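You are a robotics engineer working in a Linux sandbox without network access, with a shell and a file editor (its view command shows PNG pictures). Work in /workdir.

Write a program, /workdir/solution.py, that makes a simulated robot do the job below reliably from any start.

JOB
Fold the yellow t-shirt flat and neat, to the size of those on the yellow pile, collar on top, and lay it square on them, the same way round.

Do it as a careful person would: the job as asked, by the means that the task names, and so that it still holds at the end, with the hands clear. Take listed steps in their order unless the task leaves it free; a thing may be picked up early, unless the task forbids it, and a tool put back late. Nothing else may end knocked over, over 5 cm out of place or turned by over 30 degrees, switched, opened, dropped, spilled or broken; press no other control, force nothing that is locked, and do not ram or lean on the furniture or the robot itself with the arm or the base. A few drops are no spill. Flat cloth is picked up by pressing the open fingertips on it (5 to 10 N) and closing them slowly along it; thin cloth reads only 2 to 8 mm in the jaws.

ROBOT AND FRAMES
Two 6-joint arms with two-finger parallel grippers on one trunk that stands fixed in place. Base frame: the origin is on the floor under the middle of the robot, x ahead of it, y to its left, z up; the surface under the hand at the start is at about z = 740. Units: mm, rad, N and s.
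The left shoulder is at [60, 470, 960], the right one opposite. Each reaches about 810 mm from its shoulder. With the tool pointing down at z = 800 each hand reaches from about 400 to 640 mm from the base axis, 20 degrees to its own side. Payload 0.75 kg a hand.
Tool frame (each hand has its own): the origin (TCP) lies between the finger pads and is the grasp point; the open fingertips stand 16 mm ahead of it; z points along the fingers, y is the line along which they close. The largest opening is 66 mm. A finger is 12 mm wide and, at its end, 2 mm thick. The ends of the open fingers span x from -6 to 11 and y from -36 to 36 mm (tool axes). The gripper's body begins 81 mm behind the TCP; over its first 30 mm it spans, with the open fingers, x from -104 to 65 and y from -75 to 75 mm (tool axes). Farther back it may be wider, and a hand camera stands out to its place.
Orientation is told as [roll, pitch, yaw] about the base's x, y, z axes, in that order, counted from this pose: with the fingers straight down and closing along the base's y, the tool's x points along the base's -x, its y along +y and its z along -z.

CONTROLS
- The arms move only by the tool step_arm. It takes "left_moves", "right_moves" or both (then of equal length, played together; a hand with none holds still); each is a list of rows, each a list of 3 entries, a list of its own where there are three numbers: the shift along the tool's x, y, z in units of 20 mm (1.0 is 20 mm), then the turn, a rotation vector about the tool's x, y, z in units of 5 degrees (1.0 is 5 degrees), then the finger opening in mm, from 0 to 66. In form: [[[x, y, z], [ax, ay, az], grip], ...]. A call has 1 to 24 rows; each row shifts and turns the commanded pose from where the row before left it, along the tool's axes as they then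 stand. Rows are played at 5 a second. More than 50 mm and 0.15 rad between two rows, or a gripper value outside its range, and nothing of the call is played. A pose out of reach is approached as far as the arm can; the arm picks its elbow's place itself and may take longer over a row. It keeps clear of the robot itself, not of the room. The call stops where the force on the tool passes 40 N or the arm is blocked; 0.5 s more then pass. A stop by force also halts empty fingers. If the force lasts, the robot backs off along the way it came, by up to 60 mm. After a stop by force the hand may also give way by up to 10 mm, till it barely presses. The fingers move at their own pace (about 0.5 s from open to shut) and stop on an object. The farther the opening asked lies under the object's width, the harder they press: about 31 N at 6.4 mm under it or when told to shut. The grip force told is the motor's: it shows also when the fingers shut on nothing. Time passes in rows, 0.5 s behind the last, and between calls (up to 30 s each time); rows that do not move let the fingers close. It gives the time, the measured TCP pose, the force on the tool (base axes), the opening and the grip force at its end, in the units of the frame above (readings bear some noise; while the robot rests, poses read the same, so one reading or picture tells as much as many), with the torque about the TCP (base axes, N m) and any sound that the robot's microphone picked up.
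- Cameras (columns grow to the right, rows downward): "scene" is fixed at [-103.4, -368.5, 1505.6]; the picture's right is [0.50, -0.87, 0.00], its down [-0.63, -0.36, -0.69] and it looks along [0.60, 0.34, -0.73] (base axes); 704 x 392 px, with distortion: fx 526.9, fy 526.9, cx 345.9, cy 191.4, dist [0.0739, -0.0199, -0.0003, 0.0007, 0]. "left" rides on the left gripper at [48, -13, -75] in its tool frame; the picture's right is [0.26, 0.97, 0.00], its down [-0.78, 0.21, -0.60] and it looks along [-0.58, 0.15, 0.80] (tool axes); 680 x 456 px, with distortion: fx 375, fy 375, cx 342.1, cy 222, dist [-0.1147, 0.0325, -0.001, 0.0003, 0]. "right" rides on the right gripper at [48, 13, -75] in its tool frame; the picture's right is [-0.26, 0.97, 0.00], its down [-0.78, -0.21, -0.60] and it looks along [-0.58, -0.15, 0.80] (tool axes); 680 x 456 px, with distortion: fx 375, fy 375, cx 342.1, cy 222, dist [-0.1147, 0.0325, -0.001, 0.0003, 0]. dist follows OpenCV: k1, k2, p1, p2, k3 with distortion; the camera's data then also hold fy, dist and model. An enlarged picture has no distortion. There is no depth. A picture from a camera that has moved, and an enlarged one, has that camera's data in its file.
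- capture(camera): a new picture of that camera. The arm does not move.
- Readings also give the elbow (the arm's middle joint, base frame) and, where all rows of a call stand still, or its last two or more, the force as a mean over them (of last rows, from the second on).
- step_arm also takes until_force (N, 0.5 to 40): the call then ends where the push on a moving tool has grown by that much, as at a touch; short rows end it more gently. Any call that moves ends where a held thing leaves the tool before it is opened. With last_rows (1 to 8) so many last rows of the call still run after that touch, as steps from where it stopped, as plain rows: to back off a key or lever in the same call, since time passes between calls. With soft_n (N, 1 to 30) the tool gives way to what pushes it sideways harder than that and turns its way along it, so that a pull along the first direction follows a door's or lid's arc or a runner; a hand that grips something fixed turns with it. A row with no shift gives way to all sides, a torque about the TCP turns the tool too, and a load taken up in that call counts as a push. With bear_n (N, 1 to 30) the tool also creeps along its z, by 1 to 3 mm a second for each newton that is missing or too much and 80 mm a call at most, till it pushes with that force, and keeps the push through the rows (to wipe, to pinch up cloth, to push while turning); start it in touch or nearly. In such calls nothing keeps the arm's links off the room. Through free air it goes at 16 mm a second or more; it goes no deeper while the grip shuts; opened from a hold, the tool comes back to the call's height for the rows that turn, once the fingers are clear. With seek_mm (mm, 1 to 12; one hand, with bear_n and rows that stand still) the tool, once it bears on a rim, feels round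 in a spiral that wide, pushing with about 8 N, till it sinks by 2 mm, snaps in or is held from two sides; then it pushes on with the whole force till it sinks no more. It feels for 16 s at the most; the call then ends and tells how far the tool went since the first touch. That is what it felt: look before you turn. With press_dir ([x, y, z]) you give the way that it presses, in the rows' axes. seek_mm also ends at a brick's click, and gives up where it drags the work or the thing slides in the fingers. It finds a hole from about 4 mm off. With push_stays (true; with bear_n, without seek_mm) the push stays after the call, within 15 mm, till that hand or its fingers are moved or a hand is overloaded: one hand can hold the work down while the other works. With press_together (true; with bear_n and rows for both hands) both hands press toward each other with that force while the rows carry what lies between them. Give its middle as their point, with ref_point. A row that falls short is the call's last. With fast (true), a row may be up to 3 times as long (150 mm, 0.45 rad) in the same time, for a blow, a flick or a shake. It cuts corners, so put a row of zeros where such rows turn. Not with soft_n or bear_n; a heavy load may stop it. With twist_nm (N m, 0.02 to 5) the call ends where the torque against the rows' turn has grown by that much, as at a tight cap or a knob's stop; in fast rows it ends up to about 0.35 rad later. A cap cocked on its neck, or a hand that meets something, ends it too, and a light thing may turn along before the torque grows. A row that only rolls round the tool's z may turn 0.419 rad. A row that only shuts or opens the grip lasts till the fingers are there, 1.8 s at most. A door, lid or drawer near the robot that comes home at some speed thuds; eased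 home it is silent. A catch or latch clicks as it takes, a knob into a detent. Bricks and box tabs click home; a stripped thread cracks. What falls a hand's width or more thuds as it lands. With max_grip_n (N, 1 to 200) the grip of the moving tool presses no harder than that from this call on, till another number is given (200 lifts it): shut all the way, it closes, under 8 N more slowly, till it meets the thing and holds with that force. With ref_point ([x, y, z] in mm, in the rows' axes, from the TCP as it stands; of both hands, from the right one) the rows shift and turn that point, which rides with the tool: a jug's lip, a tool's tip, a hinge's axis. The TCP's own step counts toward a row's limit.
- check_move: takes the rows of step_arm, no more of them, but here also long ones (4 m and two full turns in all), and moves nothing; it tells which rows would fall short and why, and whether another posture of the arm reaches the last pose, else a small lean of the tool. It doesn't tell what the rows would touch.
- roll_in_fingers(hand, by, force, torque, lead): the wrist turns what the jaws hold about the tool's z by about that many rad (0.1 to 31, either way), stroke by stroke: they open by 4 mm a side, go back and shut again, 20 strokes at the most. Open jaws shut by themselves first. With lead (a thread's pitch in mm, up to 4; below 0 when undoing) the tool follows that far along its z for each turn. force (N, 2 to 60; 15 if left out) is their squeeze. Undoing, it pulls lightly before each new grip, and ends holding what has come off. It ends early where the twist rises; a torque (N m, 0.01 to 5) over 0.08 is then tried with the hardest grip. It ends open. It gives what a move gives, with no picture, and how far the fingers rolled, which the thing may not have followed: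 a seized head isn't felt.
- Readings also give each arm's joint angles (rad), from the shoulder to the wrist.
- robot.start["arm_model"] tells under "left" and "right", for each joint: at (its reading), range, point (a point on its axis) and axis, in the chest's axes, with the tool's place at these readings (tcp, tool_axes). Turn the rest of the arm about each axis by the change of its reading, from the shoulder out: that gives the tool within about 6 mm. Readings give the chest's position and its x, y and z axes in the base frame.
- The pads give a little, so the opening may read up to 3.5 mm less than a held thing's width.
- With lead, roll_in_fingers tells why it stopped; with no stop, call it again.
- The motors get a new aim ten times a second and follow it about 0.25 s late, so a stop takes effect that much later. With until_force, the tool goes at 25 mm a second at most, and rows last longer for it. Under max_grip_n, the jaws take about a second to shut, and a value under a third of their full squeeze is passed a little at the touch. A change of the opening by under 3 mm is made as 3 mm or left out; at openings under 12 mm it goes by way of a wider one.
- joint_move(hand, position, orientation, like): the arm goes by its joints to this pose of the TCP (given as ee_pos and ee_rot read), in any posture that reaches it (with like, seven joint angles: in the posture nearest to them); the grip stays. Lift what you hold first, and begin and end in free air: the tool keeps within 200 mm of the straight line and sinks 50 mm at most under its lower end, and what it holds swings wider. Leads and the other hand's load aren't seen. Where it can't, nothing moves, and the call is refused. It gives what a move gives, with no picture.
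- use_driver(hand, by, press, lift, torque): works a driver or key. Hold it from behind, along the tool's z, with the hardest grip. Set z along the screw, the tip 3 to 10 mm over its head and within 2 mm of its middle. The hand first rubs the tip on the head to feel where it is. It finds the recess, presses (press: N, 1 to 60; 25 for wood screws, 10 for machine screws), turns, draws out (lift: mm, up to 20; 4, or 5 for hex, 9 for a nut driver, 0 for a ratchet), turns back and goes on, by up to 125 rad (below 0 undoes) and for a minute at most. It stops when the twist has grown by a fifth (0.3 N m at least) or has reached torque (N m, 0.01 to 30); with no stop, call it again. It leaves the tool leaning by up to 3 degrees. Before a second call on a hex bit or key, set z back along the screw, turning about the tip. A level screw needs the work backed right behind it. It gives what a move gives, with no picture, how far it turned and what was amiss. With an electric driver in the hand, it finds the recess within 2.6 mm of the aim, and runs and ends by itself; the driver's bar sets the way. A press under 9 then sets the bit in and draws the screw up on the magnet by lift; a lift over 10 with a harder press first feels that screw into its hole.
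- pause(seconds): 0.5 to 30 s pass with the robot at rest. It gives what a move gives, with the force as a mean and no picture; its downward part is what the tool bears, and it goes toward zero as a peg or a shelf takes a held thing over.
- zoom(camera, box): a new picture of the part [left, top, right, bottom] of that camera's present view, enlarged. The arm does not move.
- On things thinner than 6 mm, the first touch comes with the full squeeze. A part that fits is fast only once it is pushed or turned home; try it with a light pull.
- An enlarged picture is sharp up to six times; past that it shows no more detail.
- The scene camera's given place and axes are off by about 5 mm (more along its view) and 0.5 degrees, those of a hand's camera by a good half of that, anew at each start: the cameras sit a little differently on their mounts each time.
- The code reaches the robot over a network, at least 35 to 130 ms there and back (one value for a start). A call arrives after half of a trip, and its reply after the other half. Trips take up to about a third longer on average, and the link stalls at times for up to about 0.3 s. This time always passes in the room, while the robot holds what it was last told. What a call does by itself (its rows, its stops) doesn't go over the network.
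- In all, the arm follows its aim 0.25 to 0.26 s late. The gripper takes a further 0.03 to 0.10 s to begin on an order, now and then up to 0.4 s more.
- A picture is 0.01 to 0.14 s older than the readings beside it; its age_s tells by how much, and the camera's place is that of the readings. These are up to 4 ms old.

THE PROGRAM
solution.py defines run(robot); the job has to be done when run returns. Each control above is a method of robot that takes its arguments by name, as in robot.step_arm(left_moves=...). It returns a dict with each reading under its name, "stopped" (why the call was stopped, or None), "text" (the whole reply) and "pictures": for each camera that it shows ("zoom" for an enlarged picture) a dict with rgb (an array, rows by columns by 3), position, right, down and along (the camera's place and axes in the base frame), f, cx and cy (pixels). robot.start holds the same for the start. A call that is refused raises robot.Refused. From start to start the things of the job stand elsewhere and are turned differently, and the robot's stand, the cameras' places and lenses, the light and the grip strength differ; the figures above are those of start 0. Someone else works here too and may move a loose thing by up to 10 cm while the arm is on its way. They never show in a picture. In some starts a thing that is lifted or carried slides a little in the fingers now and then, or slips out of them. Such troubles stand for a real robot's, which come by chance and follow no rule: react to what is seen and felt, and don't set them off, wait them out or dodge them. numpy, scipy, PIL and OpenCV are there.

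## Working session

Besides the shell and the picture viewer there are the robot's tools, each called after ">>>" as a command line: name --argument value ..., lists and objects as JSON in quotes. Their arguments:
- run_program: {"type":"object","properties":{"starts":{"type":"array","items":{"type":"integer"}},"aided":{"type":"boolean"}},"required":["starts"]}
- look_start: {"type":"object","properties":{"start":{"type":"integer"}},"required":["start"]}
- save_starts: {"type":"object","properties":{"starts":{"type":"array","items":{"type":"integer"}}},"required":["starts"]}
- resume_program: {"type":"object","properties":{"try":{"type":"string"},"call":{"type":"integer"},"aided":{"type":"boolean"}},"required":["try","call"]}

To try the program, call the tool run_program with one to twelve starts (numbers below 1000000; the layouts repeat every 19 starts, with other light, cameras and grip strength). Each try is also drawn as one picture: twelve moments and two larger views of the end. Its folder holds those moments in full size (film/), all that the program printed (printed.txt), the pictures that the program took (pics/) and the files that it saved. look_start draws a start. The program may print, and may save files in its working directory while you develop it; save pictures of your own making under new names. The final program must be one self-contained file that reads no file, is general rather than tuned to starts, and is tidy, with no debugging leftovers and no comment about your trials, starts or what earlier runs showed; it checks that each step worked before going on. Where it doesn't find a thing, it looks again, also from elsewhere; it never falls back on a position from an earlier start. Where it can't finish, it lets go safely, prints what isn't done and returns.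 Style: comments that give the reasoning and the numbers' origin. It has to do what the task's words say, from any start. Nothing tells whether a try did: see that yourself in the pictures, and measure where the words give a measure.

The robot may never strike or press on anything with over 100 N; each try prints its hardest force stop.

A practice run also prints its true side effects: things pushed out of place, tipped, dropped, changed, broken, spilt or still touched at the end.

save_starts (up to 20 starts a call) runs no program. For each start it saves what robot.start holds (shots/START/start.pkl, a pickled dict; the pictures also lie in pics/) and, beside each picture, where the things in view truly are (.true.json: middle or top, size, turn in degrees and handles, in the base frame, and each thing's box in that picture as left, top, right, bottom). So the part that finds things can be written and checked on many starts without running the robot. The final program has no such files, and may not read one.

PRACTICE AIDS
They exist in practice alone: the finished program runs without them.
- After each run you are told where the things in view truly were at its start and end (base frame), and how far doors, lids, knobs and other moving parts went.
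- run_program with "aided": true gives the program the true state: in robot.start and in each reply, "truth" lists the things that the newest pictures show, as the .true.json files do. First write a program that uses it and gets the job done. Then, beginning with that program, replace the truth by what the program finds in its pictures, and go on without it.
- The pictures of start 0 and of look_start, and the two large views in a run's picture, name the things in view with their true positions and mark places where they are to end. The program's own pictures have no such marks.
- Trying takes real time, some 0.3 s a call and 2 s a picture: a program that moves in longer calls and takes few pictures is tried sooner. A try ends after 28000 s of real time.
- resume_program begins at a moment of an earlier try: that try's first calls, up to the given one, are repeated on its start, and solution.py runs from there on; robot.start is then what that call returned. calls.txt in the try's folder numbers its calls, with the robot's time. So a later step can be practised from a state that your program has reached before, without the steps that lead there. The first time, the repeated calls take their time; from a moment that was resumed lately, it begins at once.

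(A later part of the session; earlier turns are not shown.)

```bash
cd /workdir && cat src/e_work.py dev/common.py dev/dbg.py
```

```text
# ------------------------------------------------------------------ skills

@dataclass
class Grab:
    """Where a hand pinches the cloth, and the line along which it closes."""

    spot: np.ndarray
    closing: np.ndarray
    opening: float = 34.0
    height: float = 0.0   # of the firm ground under the cloth, over the table


class Worker:
    """What the robot can do: look, calibrate itself and move cloth."""

    def __init__(self, robot):
        self.robot = robot
        self.motion = Motion(robot)
        self.room = self.motion.room
        self.arms = self.left, self.right = self.motion.arms

    def view(self, arm):
        return View(self.robot.capture(camera=arm.name)["pictures"][arm.name], arm)

    def views_from(self, stops):
        """Pictures straight down; each stop maps arms to their camera's (x, y, height)."""
        views = []
        for stop in stops:
            self.motion.swing({arm: camera_pose(arm, above((x, y), height), above((x, y - 15 * arm.side), 0),
                                                np.pi + 0.25 * arm.side)
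                               for arm, (x, y, height) in stop.items()}, dict.fromkeys(stop, OPEN))
            views += [self.view(arm) for arm in stop]
        return views

    def look(self):
        """Four views of the table's middle, so that the fingers hide nothing."""
        return TopView(self.views_from([{arm: (x, y * arm.side - 30, 520) for arm in self.arms}
                                        for x, y in ((500, 125), (400, 190))]))

    def calibrate(self, target, views):
        """Find how far the joints truly stand from their readings."""
        views = list(views)
        for arm in self.arms:
            for pose in calibration_poses(arm, target):
                self.motion.swing({arm: pose, self.motion.other(arm): self.motion.other(arm).rest})
                views.append(self.view(arm))
        return fit_offsets(self.arms, views)

    def plan(self, arms, grabs, way):
        start = [Station([(*grab.spot, grab.height + lift) for grab in grabs], care=care, step=15)
                 for lift, care in ((0, 0.6), (15, 0.1))]
        stations = subdivide(start + way)
        poses, cost = self.motion.plan(arms, [grab.closing for grab in grabs], stations)
        return stations, poses, cost

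    def move_cloth(self, arms, grabs, way):
        """Pinch, carry along the way's stations and let go at the last."""
        stations, poses, _ = self.plan(arms, grabs, way)
        rows = [row for first, last, station in zip(poses[1:], poses[2:], stations[2:])
                for row in self.motion.line(first, last, 0, station.step, fast=station.step > 50)]
        try:
            self.pinch(poses[0], {arm: grab.opening for arm, grab in zip(arms, grabs)})
            self.motion.play(self.motion.line(poses[0], poses[1], 0, 8))
            self.check_hold(arms, "missed")
            self.motion.play(rows, fast=any(station.step > 50 for station in stations))
            self.check_hold(arms, "lost")
        finally:
            self.let_go(arms)

    @staticmethod
    def check_hold(arms, verb):
        for arm in arms:
            if not arm.holds:
                raise Interrupted(f"the {arm.name} hand {verb} the cloth")

    def pinch(self, poses, openings):
        motion = self.motion
        trim = dict.fromkeys(poses, 0)

        def row(height, share=1.0):
            return {arm: ((tip + trim[arm] + height * UP, axes), share * openings[arm])
                    for arm, (tip, axes) in poses.items()}

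        motion.swing({arm: row(80)[arm][0] if arm in poses else arm.rest for arm in self.arms}, openings)
        motion.play([row(50), row(25)])
        trim = {arm: arm.aim[0] - arm.actual[0] for arm in poses}   # what friction holds back
        friction = {arm: arm.force[2] for arm in poses}
        motion.play([row(12), row(4), row(0)])
        for _ in range(5):   # the task asks for 5 to 10 N
            light = [arm for arm in poses if arm.force[2] - friction[arm] < 5]
            if not light:
                break
            trim.update({arm: trim[arm] - 2.5 * UP for arm in light})
            motion.play([row(0)])
        # Close in six slow steps. A row that stood quite still would wait for the fingers.
        motion.play([row(-1.0 * (i % 2), 1 - i / 6) for i in range(1, 7)] + [row(1, 0), row(2, 0)])

    def let_go(self, arms):
        """Open a little and draw the fingers out of the cloth along themselves."""
        def row(back, up, opening):
            return {arm: ((arm.aim[0] - back * arm.aim[1][:, 2] + up * UP, arm.aim[1]), opening) for arm in arms}

        self.motion.play([row(0, 2, 22), row(0, 4, 22), row(0, 6, 22), row(12, 10, 22), row(25, 20, 30),
                          row(30, 55, 30), row(35, 80, 30)])
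def shirt_mask(W,top):
    c=[m for m in pieces(top.cloth,8000) if -270<places(m)[:,1].mean()<W.room.left-20]
    return c[0]
def look(W,tag):
    top=W.look(); m=shirt_mask(W,top); H=top.relief(m)
    log('LOOK',NSAVE[0]+1,tag,'area',m.sum()*4,'red',(top.red&m).sum()*4,'H',np.percentile(H[m],[5,25,50,75,95]),'call',W.robot.n)
    save_top(top,tag,[outline(m)],W.robot.truth['own_corners'] if W.robot.truth else (),relief=H); W.robot.tell(tag)
    return top,m
def tip_grab(m,xy,depth=14):
    P=places(m); inward=unit(P[length(P-xy)<40].mean(0)-xy)
    return Grab(xy+inward*depth,across(inward))
def strip_frame(S):
    w,V=np.linalg.eigh(np.cov(S.points.T)); up=V[:,1]*np.sign((S.red.mean(0)-S.centre)@V[:,1])
    S.up=up; S.axes=np.array([up,across(up)]); S.origin=S.centre+up*np.percentile((S.points-S.centre)@up,0.5)

# ---- development only
import pickle, time, traceback
LOGF=None
def log(*a):
    global LOGF
    if LOGF is None: LOGF=open('log.txt','w')
    with np.printoptions(precision=1,suppress=True,legacy='1.25'): print(*a,file=LOGF,flush=True)
class Spy:
    def __init__(s,robot):
        s.r=robot; s.start=robot.start; s.Refused=robot.Refused; s.t0=time.time(); s.truth=None; s.pile=None; s.motion=None; s.note(robot.start); s.n=0
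        if 'arm_model' not in s.start:
            s.start=dict(robot.pause(seconds=0.5) if 'left_ee_pos' not in s.start else s.start)
            s.start['arm_model']={h:{'point':[[60,470*g,0]]*3+[[60,470*g,305.9]]*2+[[360,470*g,305.9]]*2,'tcp':[559.8,470*g,305.9]} for h,g in(('left',1),('right',-1))}
    def note(s,r):
        for t in r.get('truth') or []:
            if t['name']=='yellow t-shirt': s.truth=t
            if t['name'].startswith('folded'): s.pile=t
    def __getattr__(s,name):
        def f(**k):
            s.n+=1
            try: r=getattr(s.r,name)(**k)
            except s.Refused as e: log(f'  #{s.n} REFUSED',e); raise
            s.note(r)
            if 'left_ee_pos' in r:
                s.last=r; txt=f"  #{s.n} rows {len(k.get('left_moves',[]))} t {r['t']} real {time.time()-s.t0:.0f}"
                for a in s.motion.arms if s.motion else []:
                    a.read(r); e=a.motors[0]-a.sent[0]
                    txt+=' | %s at %s err %s F %s w %s'%(a.name[0],a.actual[0].round().astype(int),e.round().astype(int),np.round(r[a.name+'_force']).astype(int),a.width)
                log(txt)
                for l in r['text'].split('\n'):
                    if l and not l.startswith(('t:','left_','right_','chest','left joints allow','right joints allow')): log('     >',l)
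            return r
        return f
    def tell(s,tag=''):
        if s.truth: log('TRUTH',tag,{k:v for k,v in s.truth.items() if k not in('name','box')})
def mosaic(views,height=3.0,low=(120,-700),high=(820,320),cell=1.0,centre=None):
    pts=grid(low,high,cell,TABLE_Z); pts[...,2]+=height; acc=np.zeros(pts.shape,np.float32); W=np.zeros(pts.shape[:2],np.float32)
    for v in views:
        y,r,t=v.colours(); m=cv2.morphologyEx(np.uint8(y|r|t),cv2.MORPH_CLOSE,np.ones((25,25)))
        m[[0,-1]]=0; m[:,[0,-1]]=0
        px=v.pixels(pts); w=cv2.remap(np.minimum(cv2.distanceTransform(m,cv2.DIST_L2,3),25)/25+0.02,px,None,1)**4
        d=np.float32(v.position-pts); w=w*(d[...,2]/np.linalg.norm(d,axis=-1))**12*(1 if v.arm else 0.02)
        acc+=w[...,None]*cv2.remap(v.rgb,px,None,1); W+=w
    return np.uint8(acc/np.maximum(W,1e-20)[...,None])
NSAVE=[0]; LAST={}
PX=lambda p:np.int32(np.round((np.asarray(p,float)[...,:2]-[120,-700])[...,::-1]))
def save_top(top,tag,lines=(),dots=(),height=3.0,relief=None):
    NSAVE[0]+=1; LAST['name']=f'top{NSAVE[0]:02d}_{tag}.jpg'; LAST['im']=np.ascontiguousarray(mosaic(top.views,height)[...,::-1])
    draw(lines,dots); dump_views(top.views,f'views{NSAVE[0]:02d}')
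    if relief is not None:
        im=cv2.applyColorMap(np.uint8(np.clip((relief+5)/55,0,1)*255),cv2.COLORMAP_TURBO); im[relief==0]=200
        cv2.imwrite(f'rel{NSAVE[0]:02d}.jpg',cv2.resize(im,None,fx=2,fy=2)[40:740,40:1060][::-1,::-1])
def draw(lines=(),dots=(),colour=(255,0,0),closed=True,thick=1):
    if not LAST: return
    for l in lines: cv2.polylines(LAST['im'],[PX(l)],closed,colour,thick)
    for d in dots: cv2.circle(LAST['im'],tuple(PX(d).tolist()),4,(255,0,255),-1)
    cv2.imwrite(LAST['name'],LAST['im'][::-1,::-1],[1,92])
def dump_views(views,name):
    pickle.dump([dict({k:x for k,x in v.__dict__.items() if k not in('masks',)},arm=v.arm.name if v.arm else None,rgb=cv2.imencode('.jpg',v.rgb,[1,97])[1]) for v in views],open(name+'.pkl','wb'))
_move=Worker.move_cloth
def _m(self,arms,grabs,way,*a,**k):
    log('MOVE',[x.name for x in arms],[(g.spot,np.degrees(heading(g.closing)).round()) for g in grabs],'to',np.array(way[-1].tips).round().tolist())
    draw([[g.spot-g.opening/2*unit(g.closing),g.spot+g.opening/2*unit(g.closing)] for g in grabs],colour=(0,120,0),thick=2)
    return _move(self,arms,grabs,way,*a,**k)
Worker.move_cloth=_m
_plan=Motion.plan
def _p(self,arms,closings,stations):
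    t=time.process_time(); poses,cost=_plan(self,arms,closings,stations)
    log('  plan cost %.2f cpu %.1f'%(cost,time.process_time()-t),[(a.name[0],'off',np.degrees(wrap(heading(poses[0][a][1][:,1])-heading(c),np.pi)).round(),'z0',poses[0][a][1][:2,2],'z1',poses[-1][a][1][:2,2]) for a,c in zip(arms,closings)])
    return poses,cost
Motion.plan=_p
FILM=[0,0]
_play=Motion.play
def _pl(self,rows,fast=False):
    if not FILM[0] or len(rows)<10 or not any(g==0 for _,g in rows[0].values()): return _play(self,rows,fast)
    for i in range(0,len(rows),FILM[0]):
        _play(self,rows[i:i+FILM[0]],fast); snap(self)
def snap(M):
    p=M.robot.capture(camera='scene')['pictures']['scene']; FILM[1]+=1
    cv2.imwrite(f'snap{FILM[1]:02d}.jpg',np.ascontiguousarray(p['rgb'][...,::-1]))
Motion.play=_pl
```

```bash
cd /workdir && cat src/a_motion.py
```

```text
import itertools
from dataclasses import dataclass

import cv2
import numpy as np
from scipy import ndimage
from scipy.optimize import least_squares, minimize
from scipy.spatial import cKDTree
from scipy.spatial.transform import Rotation

HANDS = ("left", "right")
TABLE_Z = 740.0   # the work surface, from the task
TIP = 16.0        # the fingertips stand this far ahead of the TCP
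OPEN = 66.0
AHEAD, LEFT, UP = np.eye(3)
DOWN = np.diag([-1.0, 1.0, -1.0])   # tool axes at roll = pitch = yaw = 0


class GiveUp(Exception):
    """The job cannot be finished; the message says what is not done."""


class Interrupted(Exception):
    """A step failed in a way that a new look may mend."""


class Unreachable(Interrupted):
    """No safe way was found for a move; nothing of it has been played."""


# ---------------------------------------------------------------- geometry

def length(v):
    return np.linalg.norm(v, axis=-1)


def unit(v):
    v = np.asarray(v, float)
    return v / np.maximum(length(v), 1e-9)[..., None]


def heading(v):
    return np.arctan2(v[..., 1], v[..., 0])


def direction(angle):
    return np.stack([np.cos(angle), np.sin(angle)], -1)


def across(v):
    """The plane vector v, turned a quarter to the left."""
    return np.stack([-v[..., 1], v[..., 0]], -1)


def wrap(angle, period=2 * np.pi):
    return (angle + period / 2) % period - period / 2


def above(xy, height):
    return np.array([xy[0], xy[1], TABLE_Z + height])


def turn(rotvecs):
    rotvecs = np.asarray(rotvecs, float)
    return Rotation.from_rotvec(rotvecs.reshape(-1, 3)).as_matrix().reshape(rotvecs.shape + (3,))


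def about(axis, angles):
    return turn(np.multiply.outer(angles, axis))


def rotvec(matrix):
    return Rotation.from_matrix(matrix).as_rotvec()


def tool_axes(yaw, lean=0.0, tilt=0.0):
    """Fingers down, then swung toward the yaw (lean) and to its left (tilt).

    Leaning keeps the closing line level; tilting does not.
    """
    swing = np.multiply.outer(tilt, AHEAD) - np.multiply.outer(lean, LEFT)
    return about(UP, yaw) @ turn(swing) @ DOWN


def between(first, second, share):
    return (first[0] + share * (second[0] - first[0]),
            first[1] @ turn(share * rotvec(first[1].T @ second[1])))


# -------------------------------------------------------------------- arms

class Arm:
    """One arm. A pose is (point between the fingertips, tool axes).

    The six angles are base yaw, upper arm's pitch from the vertical, elbow
    bend, forearm roll, wrist bend and tool roll. The true angles are the
    motors' angles plus `offset`, which the calibration finds. The methods
    take whole arrays of poses as well.
    """

    # The joint ranges of arm_model in these angles, less a margin for sag.
    # Elbow and wrist stay bent, so they never pass through a singularity.
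    LOW = np.array([-2.0, -1.0, 0.38, -2.9, 0.25, -2.95])
    HIGH = np.array([2.0, 1.38, 2.7, 2.9, 2.14, 2.95])

    # Balls that cover the hand, as (x, y, z from the fingertips, radius):
    # fingers, both ends of their rail, motor, camera, palm and wrist.
    HAND_BALLS = np.array([(0, 0, -45, 28), (0, 50, -112, 36), (0, -50, -112, 36), (-80, 0, -115, 40),
                           (48, 0, -95, 22), (0, 0, -165, 38), (0, 0, -216, 38)], float)
    FOREARM_BALLS = np.array([0.17, 0.35, 0.55, 0.77, 1.0])   # from wrist to elbow
    RADII = np.r_[HAND_BALLS[:, 3], np.full(len(FOREARM_BALLS), 33)]

    def __init__(self, name, start):
        model = start["arm_model"][name]
        points = np.array(model["point"] + [model["tcp"]]) + start["chest position"]
        shoulder, elbow, wrist, tcp = points[[1, 3, 5, 7]]
        self.name = name
        self.side = np.sign(shoulder[1])
        self.shoulder = shoulder
        self.upper = length(elbow - shoulder)
        self.fore = length(wrist - elbow)
        self.hand = length(tcp - wrist) + TIP
        self.offset = np.zeros(6)
        self.mount = np.zeros(6)   # the camera's turn and shift on the tool
        self.grip = OPEN
        self.read(start)
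        self.sent = self.motors    # the pose that the next row starts from
        # High up before its own shoulder, the hand is out of the other's way.
        self.rest = (above((370, 400 * self.side), 420), tool_axes(-0.2 * self.side, 0.3))

    def read(self, reply):
        axes = Rotation.from_euler("xyz", reply[self.name + "_ee_rot"]).as_matrix() @ DOWN
        self.motors = (np.array(reply[self.name + "_ee_pos"]) + TIP * axes[:, 2], axes)
        self.force = np.array(reply[self.name + "_force"])
        self.width = reply[self.name + "_gripper_width"]

    def angles(self, pose):
        tip, axes = pose
        wrist = tip - self.hand * axes[..., 2] - self.shoulder
        a, b, c = self.upper, self.fore, length(wrist)
        bend = np.pi - np.arccos(np.clip((a * a + b * b - c * c) / (2 * a * b), -1, 1))
        pitch = np.arccos(wrist[..., 2] / c) - np.arccos(np.clip((a * a + c * c - b * b) / (2 * a * c), -1, 1))
        forearm = about(UP, heading(wrist)) @ about(LEFT, pitch + bend - np.pi / 2)
        m = forearm.swapaxes(-1, -2) @ (axes[..., ::-1] * [1, 1, -1])
        return np.stack([heading(wrist), pitch, bend, np.arctan2(m[..., 1, 0], -m[..., 2, 0]),
                         np.arccos(np.clip(m[..., 0, 0], -1, 1)), np.arctan2(m[..., 0, 1], m[..., 0, 2])], -1)

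    def elbow(self, q):
        return self.shoulder + self.upper * (about(UP, q[..., 0]) @ about(LEFT, q[..., 1]))[..., 2]

    def pose(self, q):
        forearm = about(UP, q[..., 0]) @ about(LEFT, q[..., 1] + q[..., 2] - np.pi / 2)
        m = forearm @ about(AHEAD, q[..., 3]) @ about(LEFT, q[..., 4]) @ about(AHEAD, q[..., 5])
        return self.elbow(q) + self.fore * forearm[..., 0] + self.hand * m[..., 0], m[..., ::-1] * [-1, 1, 1]

    def to_true(self, pose):
        return self.pose(self.angles(pose) + self.offset)

    def to_motors(self, pose):
        """The pose to command; one that would lock the elbow straight is drawn in."""
        tip, axes = pose
        wrist = tip - self.hand * axes[:, 2] - self.shoulder
        excess = max(length(wrist) - (self.upper + self.fore) * np.cos(0.3 / 2), 0)
        return self.pose(self.angles((tip - excess * unit(wrist), axes)) - self.offset)

    def allows(self, q, margin=0.0):
        q = q - self.offset
        return np.all((q > self.LOW + margin) & (q < self.HIGH - margin), axis=-1)

    def reaches(self, pose):
        return self.allows(self.angles(pose))

    def balls(self, q):
        tip, axes = self.pose(q)
        hand = tip[..., None, :] + self.HAND_BALLS[:, :3] @ axes.swapaxes(-1, -2)
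        wrist = hand[..., -1:, :]
        forearm = wrist + self.FOREARM_BALLS[:, None] * (self.elbow(q)[..., None, :] - wrist)
        return np.concatenate([hand, forearm], -2)

    @property
    def aim(self):
        return self.to_true(self.sent)

    @property
    def actual(self):
        return self.to_true(self.motors)

    @property
    def holds(self):
        # Empty jaws shut to 0; the thinnest cloth reads about 2 mm.
        return self.grip == 0 and self.width > 0.6


def gap(balls, others):
    """The least distance between the surfaces of two arms."""
    centres = length(balls[..., :, None, :] - others[..., None, :, :])
    return (centres - Arm.RADII[:, None] - Arm.RADII).min(axis=(-1, -2))


@dataclass
class Room:
    """The table's edges. Until they are seen, only high moves are made."""

    near: float = 200.0
    left: float = 180.0
    right: float = -580.0

    def clearance(self, balls):
        x, y, z = np.moveaxis(balls, -1, 0)
        height = z - TABLE_Z
        table = height.copy()
        table[..., 0] = np.inf   # the fingers may touch it
        # A bench 140 mm higher begins just beyond the left edge, a wall beyond
        # the right one; the robot's own base plate ends at x = 170, 100 mm up.
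        bench = np.hypot(np.maximum(self.left + 15 - y, 0), np.maximum(height - 145, 0))
        plate = np.hypot(np.maximum(x - 170, 0), np.maximum(height - 100, 0))
        return (np.minimum.reduce([table, bench, plate, y - self.right]) - Arm.RADII).min(axis=-1)


@dataclass
class Station:
    """A place on the way of held cloth."""

    tips: list               # (x, y, height over the table) for each holding hand
    twist: float = 0.0       # the cloth's turn about the vertical since the pinch
    lean: tuple = (0, 0)     # where the fingers should swing from the vertical, rad
    care: float = 0.1        # how much that lean matters
    step: float = 45.0       # mm a row on the way here


class Motion:
    """Plans moves clear of the room and of the other arm, and plays them."""

    MARGIN = 10.0   # mm; an arm comes to rest up to a centimetre off its command
    SWINGS = np.radians([(lean, tilt) for lean in range(-90, 91, 10) for tilt in range(-90, 91, 10)
                         if np.hypot(lean, tilt) < 95])

    def __init__(self, robot):
        self.robot = robot
        self.room = Room()
        self.arms = [Arm(name, robot.start) for name in HANDS]

    def other(self, arm):
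        return self.arms[arm is self.arms[0]]

    def play(self, rows, fast=False):
        """Play rows of {arm: (true pose, opening)}; an arm left out holds still."""
        moves = {arm: [] for arm in self.arms}
        for row in rows:
            goals = {arm: arm.to_motors(row[arm][0]) if arm in row else arm.sent for arm in self.arms}
            steps = {arm: (tip - arm.sent[0] - TIP * (axes - arm.sent[1])[:, 2], rotvec(arm.sent[1].T @ axes))
                     for arm, (tip, axes) in goals.items()}
            # A row may take 50 mm and 0.15 rad, a fast one three times that.
            size = max(max(length(shift) / 49.5, length(twist) / 0.148) for shift, twist in steps.values())
            count = max(1, int(np.ceil(size / (3 if fast else 1))))
            for arm, (shift, twist) in steps.items():
                arm.grip = float(row[arm][1]) if arm in row else arm.grip
                for i in range(count):
                    axes = arm.sent[1] @ turn(twist * i / count)
                    moves[arm].append([(axes.T @ shift / count / 20).tolist(),
                                       (np.degrees(twist) / count / 5).tolist(), arm.grip])
                arm.sent = goals[arm]
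        for i in range(0, len(moves[self.arms[0]]), 24):
            self.call({arm.name + "_moves": moves[arm][i:i + 24] for arm in self.arms}, fast)

    def call(self, moves, fast):
        try:
            reply = self.robot.step_arm(fast=fast, **moves)
            trouble = reply["stopped"] or ("out of reach" in reply["text"] and "a pose was out of reach")
        except self.robot.Refused as refusal:
            reply, trouble = self.robot.pause(seconds=0.5), str(refusal)
        for arm in self.arms:
            arm.read(reply)
            if trouble:   # the remaining rows were not played: go on from where the arms are
                arm.sent = arm.motors
        if trouble:
            raise Interrupted(trouble)

    @staticmethod
    def line(starts, goals, grip, step=45.0, fast=False):
        """Rows along straight lines between poses, about `step` mm each."""
        count = max(max(length(goals[arm][0] - starts[arm][0]) / step,
                        length(rotvec(starts[arm][1].T @ goals[arm][1])) / (0.3 if fast else 0.13))
                    for arm in goals)
        shares = np.linspace(0, 1, max(1, int(np.ceil(count - 0.05))) + 1)[1:]
        return [{arm: (between(starts[arm], goals[arm], share), grip) for arm in goals} for share in shares]

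    def swing(self, goals, grips=None):
        """Move empty hands through free air, by way of their rest if need be."""
        now = {arm: arm.angles(arm.aim) for arm in self.arms}
        end = {**now, **{arm: arm.angles(pose) for arm, pose in goals.items()}}
        rest = {arm: arm.angles(arm.rest) for arm in self.arms}
        routes = [[now, end]]
        routes += [[now, {**now, arm: end[arm]}, end] for arm in self.arms]
        routes += [[now, {**now, arm: rest[arm]}, {**end, arm: rest[arm]}, end] for arm in self.arms]
        routes += [[now, rest, end]]
        for route in routes:
            legs = [self.joint_path(a, b) for a, b in zip(route, route[1:])]
            paths = {arm: np.concatenate([[now[arm]]] + [leg[arm] for leg in legs]) for arm in self.arms}
            left, right = (arm.balls(paths[arm]) for arm in self.arms)
            room = np.minimum.reduce([gap(left, right), self.room.clearance(left), self.room.clearance(right)])
            # Fast rows cut corners, so they get twice the margin where their ends allow it.
            if room.min() >= min(2 * self.MARGIN, room[0] - 2, room[-1] - 2):
                rows = [{arm: (arm.pose(paths[arm][i]), (grips or {}).get(arm, arm.grip)) for arm in self.arms}
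                        for i in range(1, len(room))]
                return self.play(rows + [{}], fast=True)
        raise Unreachable("no free way for the hands")

    @staticmethod
    def joint_path(first, last):
        """Joint angles row by row, with the fingertips kept from dipping."""
        pace = np.array([0.14, 0.14, 0.18, 0.3, 0.25, 0.35])   # rad a row; slower where heavy
        count = max(2, int(np.ceil(max(np.max(np.abs(last[arm] - first[arm]) / pace) for arm in first))))
        paths = {}
        for arm in first:
            q = np.linspace(first[arm], last[arm], count + 1)
            tips, axes = arm.pose(q)
            tips[:, 2] = np.maximum(tips[:, 2], min(tips[0, 2], tips[-1, 2]))
            raised = arm.angles((tips, axes))
            paths[arm] = np.where(arm.allows(raised)[:, None], raised, q)[1:]
        return paths

    def plan(self, arms, closings, stations):
        """Poses of the holding hands at each station; the first is the pinch.

        The hands are planned one after the other, each keeping clear of what
        is known of the other one, and then once more with both known.
        """
        tips = np.array([station.tips for station in stations], float) + TABLE_Z * UP
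        balls = {arm: np.tile(arm.balls(arm.angles(arm.rest)), (len(stations), 1, 1)) for arm in self.arms}
        for i, arm in enumerate(arms):   # to begin with, a hand is a column over its fingers
            balls[arm] = tips[:, i, None] + np.linspace(45, 170, len(Arm.RADII))[:, None] * UP
        plans, costs = {}, {}
        for i, arm in (list(enumerate(arms)) * 2)[:2 * len(arms) - 1]:
            costs[arm], plans[arm] = self.plan_hand(arm, tips[:, i], closings[i], stations, balls[self.other(arm)])
            balls[arm] = arm.balls(plans[arm])
        return [{arm: arm.pose(plans[arm][i]) for arm in arms} for i in range(len(stations))], sum(costs.values())

    def plan_hand(self, arm, tips, closing, stations, others):
        """The cheapest joint angles along the stations, by dynamic programming.

        What costs: closing off the wanted line, leaning off the wanted way,
        and joint travel. The yaw follows the cloth, so as not to wring it.
        """
        twists = np.array([station.twist for station in stations])
        wishes = np.array([station.lean for station in stations], float)
        cares = np.array([station.care for station in stations])
        best = (np.inf, None)
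        for off, flip in itertools.product(np.radians([0, 15, -15, 30, -30, 45, -45, 65, -65, 90]), (0, np.pi)):
            if 3 * off ** 2 >= best[0]:
                break
            yaws = heading(closing) + np.pi / 2 + flip + off + twists
            axes = about(UP, yaws)[:, None] @ tool_axes(0.0, *self.SWINGS.T)
            q = arm.angles((tips[:, None], axes))
            free = arm.allows(q, 0.03)
            # Both fingers must meet the cloth, and there must be reach left to press.
            free[0] &= (self.SWINGS[:, 1] == 0) & (np.abs(self.SWINGS[:, 0]) < 0.9)
            free[0] &= arm.reaches((tips[0] - 12 * UP, axes[0])) & arm.reaches((tips[0] + 80 * UP, axes[0]))
            if not free.any(axis=1).all():
                continue
            balls = arm.balls(q[free])
            free[free] = np.minimum(self.room.clearance(balls), gap(balls, others[np.nonzero(free)[0]])) > self.MARGIN
            ahead = direction(yaws)[:, None]
            swings = self.SWINGS[:, :1] * ahead + self.SWINGS[:, 1:] * across(ahead)
            cost = np.where(free, cares[:, None] * length(swings - wishes[:, None]) ** 2, np.inf)
            total, back = cost[0] + 3 * off ** 2, []
            for i in range(1, len(stations)):
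                travel = length(q[i][:, None] - q[i - 1])
                span = max(length(tips[i] - tips[i - 1]), 30) / 100
                options = total + np.where(travel < 1.3, 0.2 * travel ** 2 / span, np.inf)
                back.append(options.argmin(axis=1))
                total = options.min(axis=1) + cost[i]
            if total.min() < best[0]:
                choice = [total.argmin()]
                for links in reversed(back):
                    choice.insert(0, links[choice[0]])
                best = (total.min(), q[np.arange(len(stations)), choice])
        if best[1] is None:
            raise Unreachable(f"the {arm.name} hand cannot follow the cloth's way")
        return best


def subdivide(stations, spacing=70.0):
    """Stations close enough that straight moves between them stay in reach."""
    dense = stations[:1]
    for a, b in zip(stations, stations[1:]):
        first, last = np.array(a.tips, float), np.array(b.tips, float)
        count = int(np.ceil(max(length(last - first).max() / max(2 * b.step, spacing), abs(b.twist - a.twist) / 0.4)))
        for share in np.arange(1, count) / max(count, 1):
            lean = (1 - share) * np.array(a.lean) + share * np.array(b.lean)
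            dense.append(Station(first + share * (last - first), a.twist + share * (b.twist - a.twist),
                                 lean, min(a.care, b.care), b.step))
        dense.append(b)
    return dense
```

```bash
cd /workdir && cat src/b_camera.py src/c_top.py src/d_shirt.py; cat dev/tops.py
```

```text
# ----------------------------------------------------------------- cameras

class View:
    """A picture, with its lens and the place that it was taken from."""

    def __init__(self, picture, arm=None):
        self.rgb = np.ascontiguousarray(picture["rgb"], np.uint8)
        self.lens = np.array([[picture["f"], 0, picture["cx"]],
                              [0, picture.get("fy", picture["f"]), picture["cy"]], [0, 0, 1]])
        self.dist = np.array(picture.get("dist", np.zeros(5)), float)
        self.position = np.array(picture["position"], float)
        self.axes = np.column_stack([picture["right"], picture["down"], picture["along"]])
        self.arm = arm
        if arm:
            tip, axes = arm.motors
            self.angles = arm.angles(arm.motors)
            self.on_tool = (axes.T @ (self.position - tip), axes.T @ self.axes)
            self.correct()

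    def correct(self):
        """Place a hand camera by its arm's present calibration."""
        arm = self.arm
        tip, axes = arm.pose(self.angles + arm.offset)
        self.position = tip + axes @ (self.on_tool[0] + arm.mount[3:])
        self.axes = axes @ turn(arm.mount[:3]) @ self.on_tool[1]

    def pixels(self, points):
        local = ((points - self.position) @ self.axes).astype(np.float32)
        depth = np.maximum(local[..., 2], 1)
        x, y = np.clip(local[..., 0] / depth, -3, 3), np.clip(local[..., 1] / depth, -3, 3)
        k1, k2, p1, p2, k3 = self.dist.tolist()
        r2 = x * x + y * y
        gain = 1 + r2 * (k1 + r2 * (k2 + r2 * k3))
        bent = np.stack([x * gain + 2 * p1 * x * y + p2 * (r2 + 2 * x * x),
                         y * gain + 2 * p2 * x * y + p1 * (r2 + 2 * y * y)], -1)
        bent[r2 > 2] = 9   # far outside the picture the lens formula folds back
        return (bent * self.lens.diagonal()[:2] + self.lens[:2, 2]).astype(np.float32)

    def sample(self, image, points):
        """The values of an image of this view where a grid of points shows."""
        return cv2.remap(image, self.pixels(points), None, cv2.INTER_LINEAR)

    def colours(self):
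        """Masks of the yellow cloth, of its red print and of the bare table."""
        smooth = cv2.GaussianBlur(self.rgb, (0, 0), 0.8).astype(np.float32)
        _, sat, val = cv2.split(cv2.cvtColor(smooth, cv2.COLOR_RGB2HSV))
        # The table is the bright grey thing in view: it gives the white balance.
        grey = sat < max(0.3, np.percentile(sat, 5) + 0.01)
        white = np.median(smooth[grey & (val >= np.percentile(val[grey], 75))], axis=0)
        hue, sat, val = cv2.split(cv2.cvtColor(smooth / np.maximum(white, 1), cv2.COLOR_RGB2HSV))
        yellow = (hue > 39) & (hue < 66) & (sat > 0.42) & (val > 0.2)   # wood lies below hue 39
        red = ((hue < 22) | (hue > 345)) & (sat > 0.5) & (val > 0.35)
        return yellow, red, (sat < 0.25) & (val > 0.6)

    def weave(self):
        """The cloth's fine pattern at an even contrast, stacked on its mask."""
        yellow, red, _ = self.colours()
        mask = cv2.morphologyEx(np.float32(yellow | red), cv2.MORPH_CLOSE, np.ones((9, 9)))
        mask = cv2.erode(mask, np.ones((3, 3)))

        def blur(image, sigma):
            return cv2.GaussianBlur(image * mask, (0, 0), sigma) / (cv2.GaussianBlur(mask, (0, 0), sigma) + 1e-6)

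        light = np.log(np.float32(self.rgb[..., :2]).mean(2) + 5)
        detail = blur(light, 0.7) - blur(light, 2.5)
        return np.dstack([mask * detail / np.sqrt(blur(detail ** 2, 2.5) + 1e-6), mask])


def grid(low, high, cell, z):
    """Points of a level plane; rows run along x and columns along y."""
    x, y = np.meshgrid(np.arange(low[0], high[0], cell), np.arange(low[1], high[1], cell), indexing="ij")
    return np.stack([x, y, np.full(x.shape, z)], -1).astype(float)


def camera_pose(arm, eye, target, yaw):
    """The pose whose camera sees the target between the open fingers.

    The camera is at eye, or as much nearer to the shoulder as reach demands.
    """
    lens = np.array([48, -13 * arm.side, -75 - TIP])   # from the task's camera data
    sight = unit([-0.55, 0.15 * arm.side, 0.82])
    rough = tool_axes(yaw, -0.6)
    for retreat in range(0, 240, 10):
        place = eye + retreat * unit(arm.shoulder - eye)
        now, wanted = rough @ sight, unit(target - place)
        axes = about(unit(np.cross(now, wanted)), np.arccos(np.clip(now @ wanted, -1, 1))) @ rough
        if arm.allows(arm.angles((place - axes @ lens, axes)), 0.03):
            return place - axes @ lens, axes
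    return None


def cloth_features(view):
    """SIFT features of the cloth's weave and print, and the rays to them.

    They are found in a top view, which makes far-apart views look alike.
    """
    points = grid((150, -660), (720, 240), 1.0, TABLE_Z + 35)
    yellow, red, _ = view.colours()
    mask = cv2.morphologyEx(view.sample(np.uint8(yellow | red), points), cv2.MORPH_CLOSE, np.ones((15, 15)))
    sift = cv2.SIFT_create(1200, contrastThreshold=0.005)
    keys, descriptors = sift.detectAndCompute(view.sample(view.rgb, points)[..., 1],
                                              cv2.erode(mask, np.ones((7, 7))))
    places = points[0, 0] + np.array([(k.pt[1], k.pt[0], 0) for k in keys]).reshape(-1, 3)
    rays = (places - view.position) @ view.axes
    return places[:, :2], descriptors, rays / np.linalg.norm(rays, axis=1, keepdims=True)


def match_views(views):
    """Rows of (view i, view j, ray in i, ray in j) for features seen twice."""
    features = [cloth_features(view) for view in views]
    matches = []
    for (i, a), (j, b) in itertools.combinations(enumerate(features), 2):
        if min(len(a[0]), len(b[0])) < 10:
            continue
        pairs = np.array([(m.queryIdx, m.trainIdx) for m, second in cv2.BFMatcher().knnMatch(a[1], b[1], 2)
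                          if m.distance < 0.72 * second.distance])
        if len(pairs) < 8:
            continue
        _, agree = cv2.estimateAffine2D(a[0][pairs[:, 0]], b[0][pairs[:, 1]], ransacReprojThreshold=6)
        pairs = pairs[agree.ravel() > 0]
        if len(pairs) >= 8:
            matches += [(i, j, a[2][m], b[2][n]) for m, n in pairs[::1 + len(pairs) // 25]]
    return matches


def fit_offsets(arms, views):
    """Set the joint offsets so that rays to the same feature meet.

    Returns the share of features whose rays then meet within 1.5 pixels.
    """
    matches = match_views(views)
    if sum(views[i].arm is not views[j].arm for i, j, _, _ in matches) < 30:
        return 0.0
    first, second, rays1, rays2 = (np.array(column) for column in zip(*matches))
    # Expected sizes: the wrist bears the task's 2 to 6 degrees, the long links
    # only its "some millimetres"; a camera's mount is off 0.3 degrees and 3 mm.
    spread = np.r_[np.radians([1, 0.5, 0.5, 3, 3, 3, 0.25, 0.25, 0.25]), 2, 2, 2]

    def misses(x):
        for arm, values in zip(arms, x.reshape(2, -1) * spread):
            arm.offset, arm.mount = values[:6], values[6:]
        for view in views:
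            view.correct()
        eyes, axes = np.array([v.position for v in views]), np.array([v.axes for v in views])
        u = np.einsum("nij,nj->ni", axes[first], rays1)
        v = np.einsum("nij,nj->ni", axes[second], rays2)
        base = eyes[second] - eyes[first]
        scale = np.sqrt((np.cross(base, u) ** 2 + np.cross(base, v) ** 2).sum(1)) + 1e-6
        return views[0].lens[0, 0] * (np.cross(u, v) * base).sum(1) / scale

    def residuals(x, knee):
        r = misses(x)   # beyond the knee, false matches count less and less
        return np.r_[0.5 * r / (1 + (r / knee) ** 2) ** 0.3, x]

    x = np.zeros(2 * len(spread))
    for knee in (10, 1):
        x = least_squares(residuals, x, args=(knee,), max_nfev=12).x
    return np.mean(np.abs(misses(x)) < 1.5)


def calibration_poses(arm, target):
    """Views of the target that between them work every joint of the arm."""
    # The camera's place from the target (ahead, to the arm's side, up) and
    # the hand's yaw from the arm's own heading.
    stations = [(-20, 170, 300, 0), (80, 130, 260, 70), (0, 20, 330, 120), (-40, 60, 450, 95),
                (60, 30, 250, 10), (100, 200, 330, -60), (-50, 40, 260, -80), (30, 100, 480, -135)]
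    poses = []
    for ahead, aside, up, yaw in stations:
        eye = target + [ahead, aside * arm.side, up]
        eye[:2] = np.clip(eye[:2], (300, -330), (560, 250))   # clear of the trunk and the walls
        poses.append(camera_pose(arm, eye, target, heading(eye - arm.shoulder) + arm.side * np.radians(yaw)))
    return [pose for pose in poses if pose]

# ---------------------------------------------------------------- top view

CELL = 2.0                             # mm; about the hand cameras' resolution
MAP_LOW = np.array([80.0, -740.0])     # the map spans all that the arms reach
MAP_HIGH = np.array([860.0, 340.0])


def to_cells(xy):
    """Base-frame points as (column, row) of the map."""
    return ((np.asarray(xy) - MAP_LOW) / CELL)[..., ::-1]


def to_mm(cells):
    return np.asarray(cells, float)[..., ::-1] * CELL + MAP_LOW


def disc(radius):
    size = 2 * int(round(radius / CELL)) + 1
    return cv2.getStructuringElement(cv2.MORPH_ELLIPSE, (size, size))


def places(mask):
    return np.argwhere(mask) * CELL + MAP_LOW


def outline(mask):
    contours, _ = cv2.findContours(np.uint8(mask), cv2.RETR_EXTERNAL, cv2.CHAIN_APPROX_NONE)
    return to_mm(max(contours, key=cv2.contourArea)[:, 0])


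def pieces(mask, least_area):
    """The connected parts of a mask, the largest first."""
    labels, count = ndimage.label(mask)
    areas = np.bincount(labels.ravel(), minlength=count + 1) * CELL ** 2
    return [labels == i for i in np.argsort(-areas) if i and areas[i] >= least_area]


class TopView:
    """Several views merged on a level plane."""

    def __init__(self, views, height=3.0):
        self.views = views
        points = grid(MAP_LOW, MAP_HIGH, CELL, TABLE_Z + height)
        votes = sum(np.float32(view.sample(np.float32(np.dstack(view.colours())), points) > 0.5)
                    for view in views)
        yellow, red, table = votes.transpose(2, 0, 1)
        # Raised cloth hides table behind it, so one sight of bare table decides.
        cloth = cv2.morphologyEx(np.uint8((yellow + red > 0) & (table == 0)), cv2.MORPH_CLOSE, disc(4))
        self.cloth = cv2.morphologyEx(np.uint8(ndimage.binary_fill_holes(cloth)), cv2.MORPH_OPEN, disc(2)) > 0
        self.red = self.cloth & (red > yellow)
        self.table = table > 0


    def table_edges(self):
        """The table's near x and left y, from where it ends in the picture."""
        surface = pieces(cv2.morphologyEx(np.uint8(self.table | self.cloth), cv2.MORPH_OPEN, disc(6)), 0)[0]
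        x, y = places(surface).T
        near = [x[y == column].min() for column in np.arange(-200, 121, 20) if np.any(y == column)]
        left = [y[x == row].max() for row in np.arange(340, 641, 20) if np.any(x == row)]
        return np.median(near), np.percentile(left, 20)

    def relief(self, mask):
        """Heights of the cloth: at each cell, where the views' weave agrees best."""
        rows, columns = ndimage.find_objects(cv2.dilate(np.uint8(mask), disc(10)))[0]
        points = grid(MAP_LOW, MAP_HIGH, CELL, TABLE_Z)[rows, columns]
        weaves = [view.weave() for view in self.views]
        levels, scores = np.arange(-15.0, 100.0, 3.0), []
        for level in levels:
            seen = np.array([view.sample(weave, points + level * UP) for view, weave in zip(self.views, weaves)])
            pairs = cv2.GaussianBlur(seen.sum(0) ** 2 - (seen ** 2).sum(0), (0, 0), 3)
            scores.append(pairs[..., 0] / (pairs[..., 1] + 0.5))
        scores = np.array(scores)
        peak = np.clip(scores.argmax(0), 1, len(levels) - 2)
        below, top, over = (np.take_along_axis(scores, peak[None] + i, 0)[0] for i in (-1, 0, 1))
        fine = np.clip((over - below) / (2 * np.maximum(2 * top - below - over, 1e-6)), -1, 1)
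        # Cells without a clear match take the height of the nearest that has one.
        nearest = ndimage.distance_transform_edt(top < 0.17, return_distances=False, return_indices=True)
        heights = np.zeros(mask.shape, np.float32)
        heights[rows, columns] = ndimage.median_filter((levels[peak] + 3 * fine)[tuple(nearest)], 7)
        return heights * mask


# --------------------------------------------------------------- the shirt

# The shirt lying flat, measured in top views, in mm from the middle of its
# hem: (toward the collar, to one side).
HEM = (0, 155)
ARMPIT = (250, 153)
CUFF = (243, 188)
SLEEVE = (322, 238)
SHOULDER = (390, 122)
NECK = (427, 53)
PRINT = (283, 0)      # the middle of the red print on its front
PRINT_AREA = 3950.0
HALF_SHAPE = np.array([(0, 0), HEM, ARMPIT, CUFF, SLEEVE, SHOULDER, (412, 68), NECK, (413, 25), (412, 0)], float)
SHAPE = np.concatenate([HALF_SHAPE, HALF_SHAPE[-2:0:-1] * (1, -1)])
FLAT_AREA = cv2.contourArea(np.float32(SHAPE))


def shape_kernel(angle, cell, radius):
    """Weights that reward cloth ending on the flat shape's edge and punish cloth beyond it."""
    up = direction(angle)
    corners = (SHAPE - PRINT) @ np.array([up, across(up)]) / cell + radius
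    inside = cv2.fillPoly(np.zeros((2 * radius + 1,) * 2, np.float32), [np.int32(corners[:, ::-1] * 16)], 1, shift=4)
    wide = cv2.GaussianBlur(inside, (0, 0), 16 / cell)
    return cv2.GaussianBlur(inside, (0, 0), 7 / cell) - wide + 0.1 * np.minimum(4 * wide, 1)


class Shirt:
    """The shirt as it lies, with the flat shape fitted to its outline."""

    def __init__(self, top, mask):
        self.top = top
        self.mask = mask
        self.points = places(mask)
        self.edge = outline(mask)
        self.centre = self.points.mean(0)
        self.area = len(self.points) * CELL ** 2
        self.red = places(top.red & mask)
        self.print_share = len(self.red) * CELL ** 2 / PRINT_AREA
        self.heights = top.relief(mask)
        self.fit()

    def fit(self):
        """Try every turn and place. Folds only take cloth inside the flat shape."""
        shrink, radius = 3, 64
        cell = shrink * CELL
        small = cv2.blur(np.float32(self.mask), (shrink, shrink))[::shrink, ::shrink]
        spots = grid(MAP_LOW, MAP_HIGH, cell, 0)[..., :2]
        bonus = 0
        if self.print_share > 0.3:
            bonus = 20 * self.print_share * np.exp(-(length(spots - self.red.mean(0)) / 40) ** 2)
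        angles = np.radians(np.arange(0, 360, 3))
        scores = np.array([cv2.filter2D(small, -1, shape_kernel(angle, cell, radius),
                                        borderType=cv2.BORDER_CONSTANT) + bonus for angle in angles])
        angle, row, column = np.unravel_index(scores.argmax(), scores.shape)
        self.up = direction(angles[angle])
        self.axes = np.array([self.up, across(self.up)])
        self.origin = spots[row, column] - PRINT @ self.axes

    def place(self, point, side=1):
        return self.origin + np.multiply(point, (1, side)) @ self.axes

    def agreement(self, line, side):
        """The share of a line of the flat shape that runs along the outline."""
        points = np.concatenate([np.linspace(a, b, int(length(np.subtract(b, a)) / 8))
                                 for a, b in zip(line, line[1:])])
        return np.mean(cKDTree(self.edge).query(self.place(points, side))[0] < 18)

    def openness(self, side):
        """How surely the hem corner and the shoulder of one side lie in place, 0 to 1."""
        return min(self.agreement([(0, 70), HEM, (230, 153)], side),
                   self.agreement([(356, 180), SHOULDER, NECK], side))

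    def local(self, points):
        return (points - self.origin) @ self.axes.T

    def corner(self, point, side, outward, within=45):
        """The outline's outermost point near a point of the flat shape."""
        distances = length(self.edge - self.place(point, side))
        near = self.edge[distances < max(within, distances.min() + 15)]
        return near[np.argmax(near @ (np.multiply(outward, (1, side)) @ self.axes))]

    def rim(self, start, outward, inset=0.0):
        """Where the line from start leaves the cloth for good, less an inset."""
        offsets = self.points - start
        on_line = np.abs(offsets @ across(outward)) < 5
        if not on_line.any():
            raise Interrupted("the shirt does not lie as expected")
        return start + ((offsets[on_line] @ outward).max() - inset) * outward

    def height_at(self, spot):
        return np.median(self.heights[self.mask][np.argsort(length(self.points - spot))[:150]])
import sys,glob,os; sys.path.insert(0,'/workdir/dev')
from vis import *
# usage: tops.py RUN [pattern] [cols] [width] [crop]
runs=sorted(glob.glob('/workdir/runs/%s*'%sys.argv[1]) if '_' not in sys.argv[1] else sum([glob.glob('/workdir/runs/'+a) for a in sys.argv[1].split(',')],[]),key=lambda r:(r.split('_')[0],len(r),r))
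pat=sys.argv[2] if len(sys.argv)>2 else 'top*.jpg'
n=int(sys.argv[3]) if len(sys.argv)>3 else 0
W=int(sys.argv[4]) if len(sys.argv)>4 else 1800
crop=sys.argv[5] if len(sys.argv)>5 else 'w'
rows=[[f for p in pat.split(',') for f in sorted(glob.glob(r+'/'+p))] for r in runs]
cols=n or max(map(len,rows)); ims=[]
for r,fs in zip(runs,rows):
    for f in fs:
        m=cv2.imread(f)
        if m.shape[1]==1020: m={'w':m[20:680,40:700],'p':m[130:660,490:],'a':m}[crop]
        s=(W//cols)/m.shape[1]; m=cv2.resize(m,None,fx=s,fy=s,interpolation=cv2.INTER_AREA)
        ims.append(cv2.putText(m,r.split('start')[-1]+':'+os.path.basename(f)[:-4].replace('top',''),(4,14),0,0.5,(0,0,255),1))
    if not n and ims: ims+=[ims[0]*0]*(cols-len(fs))
cv2.imwrite('/workdir/pics/a.jpg',tile(ims,cols),[1,90]); print(len(ims))
```

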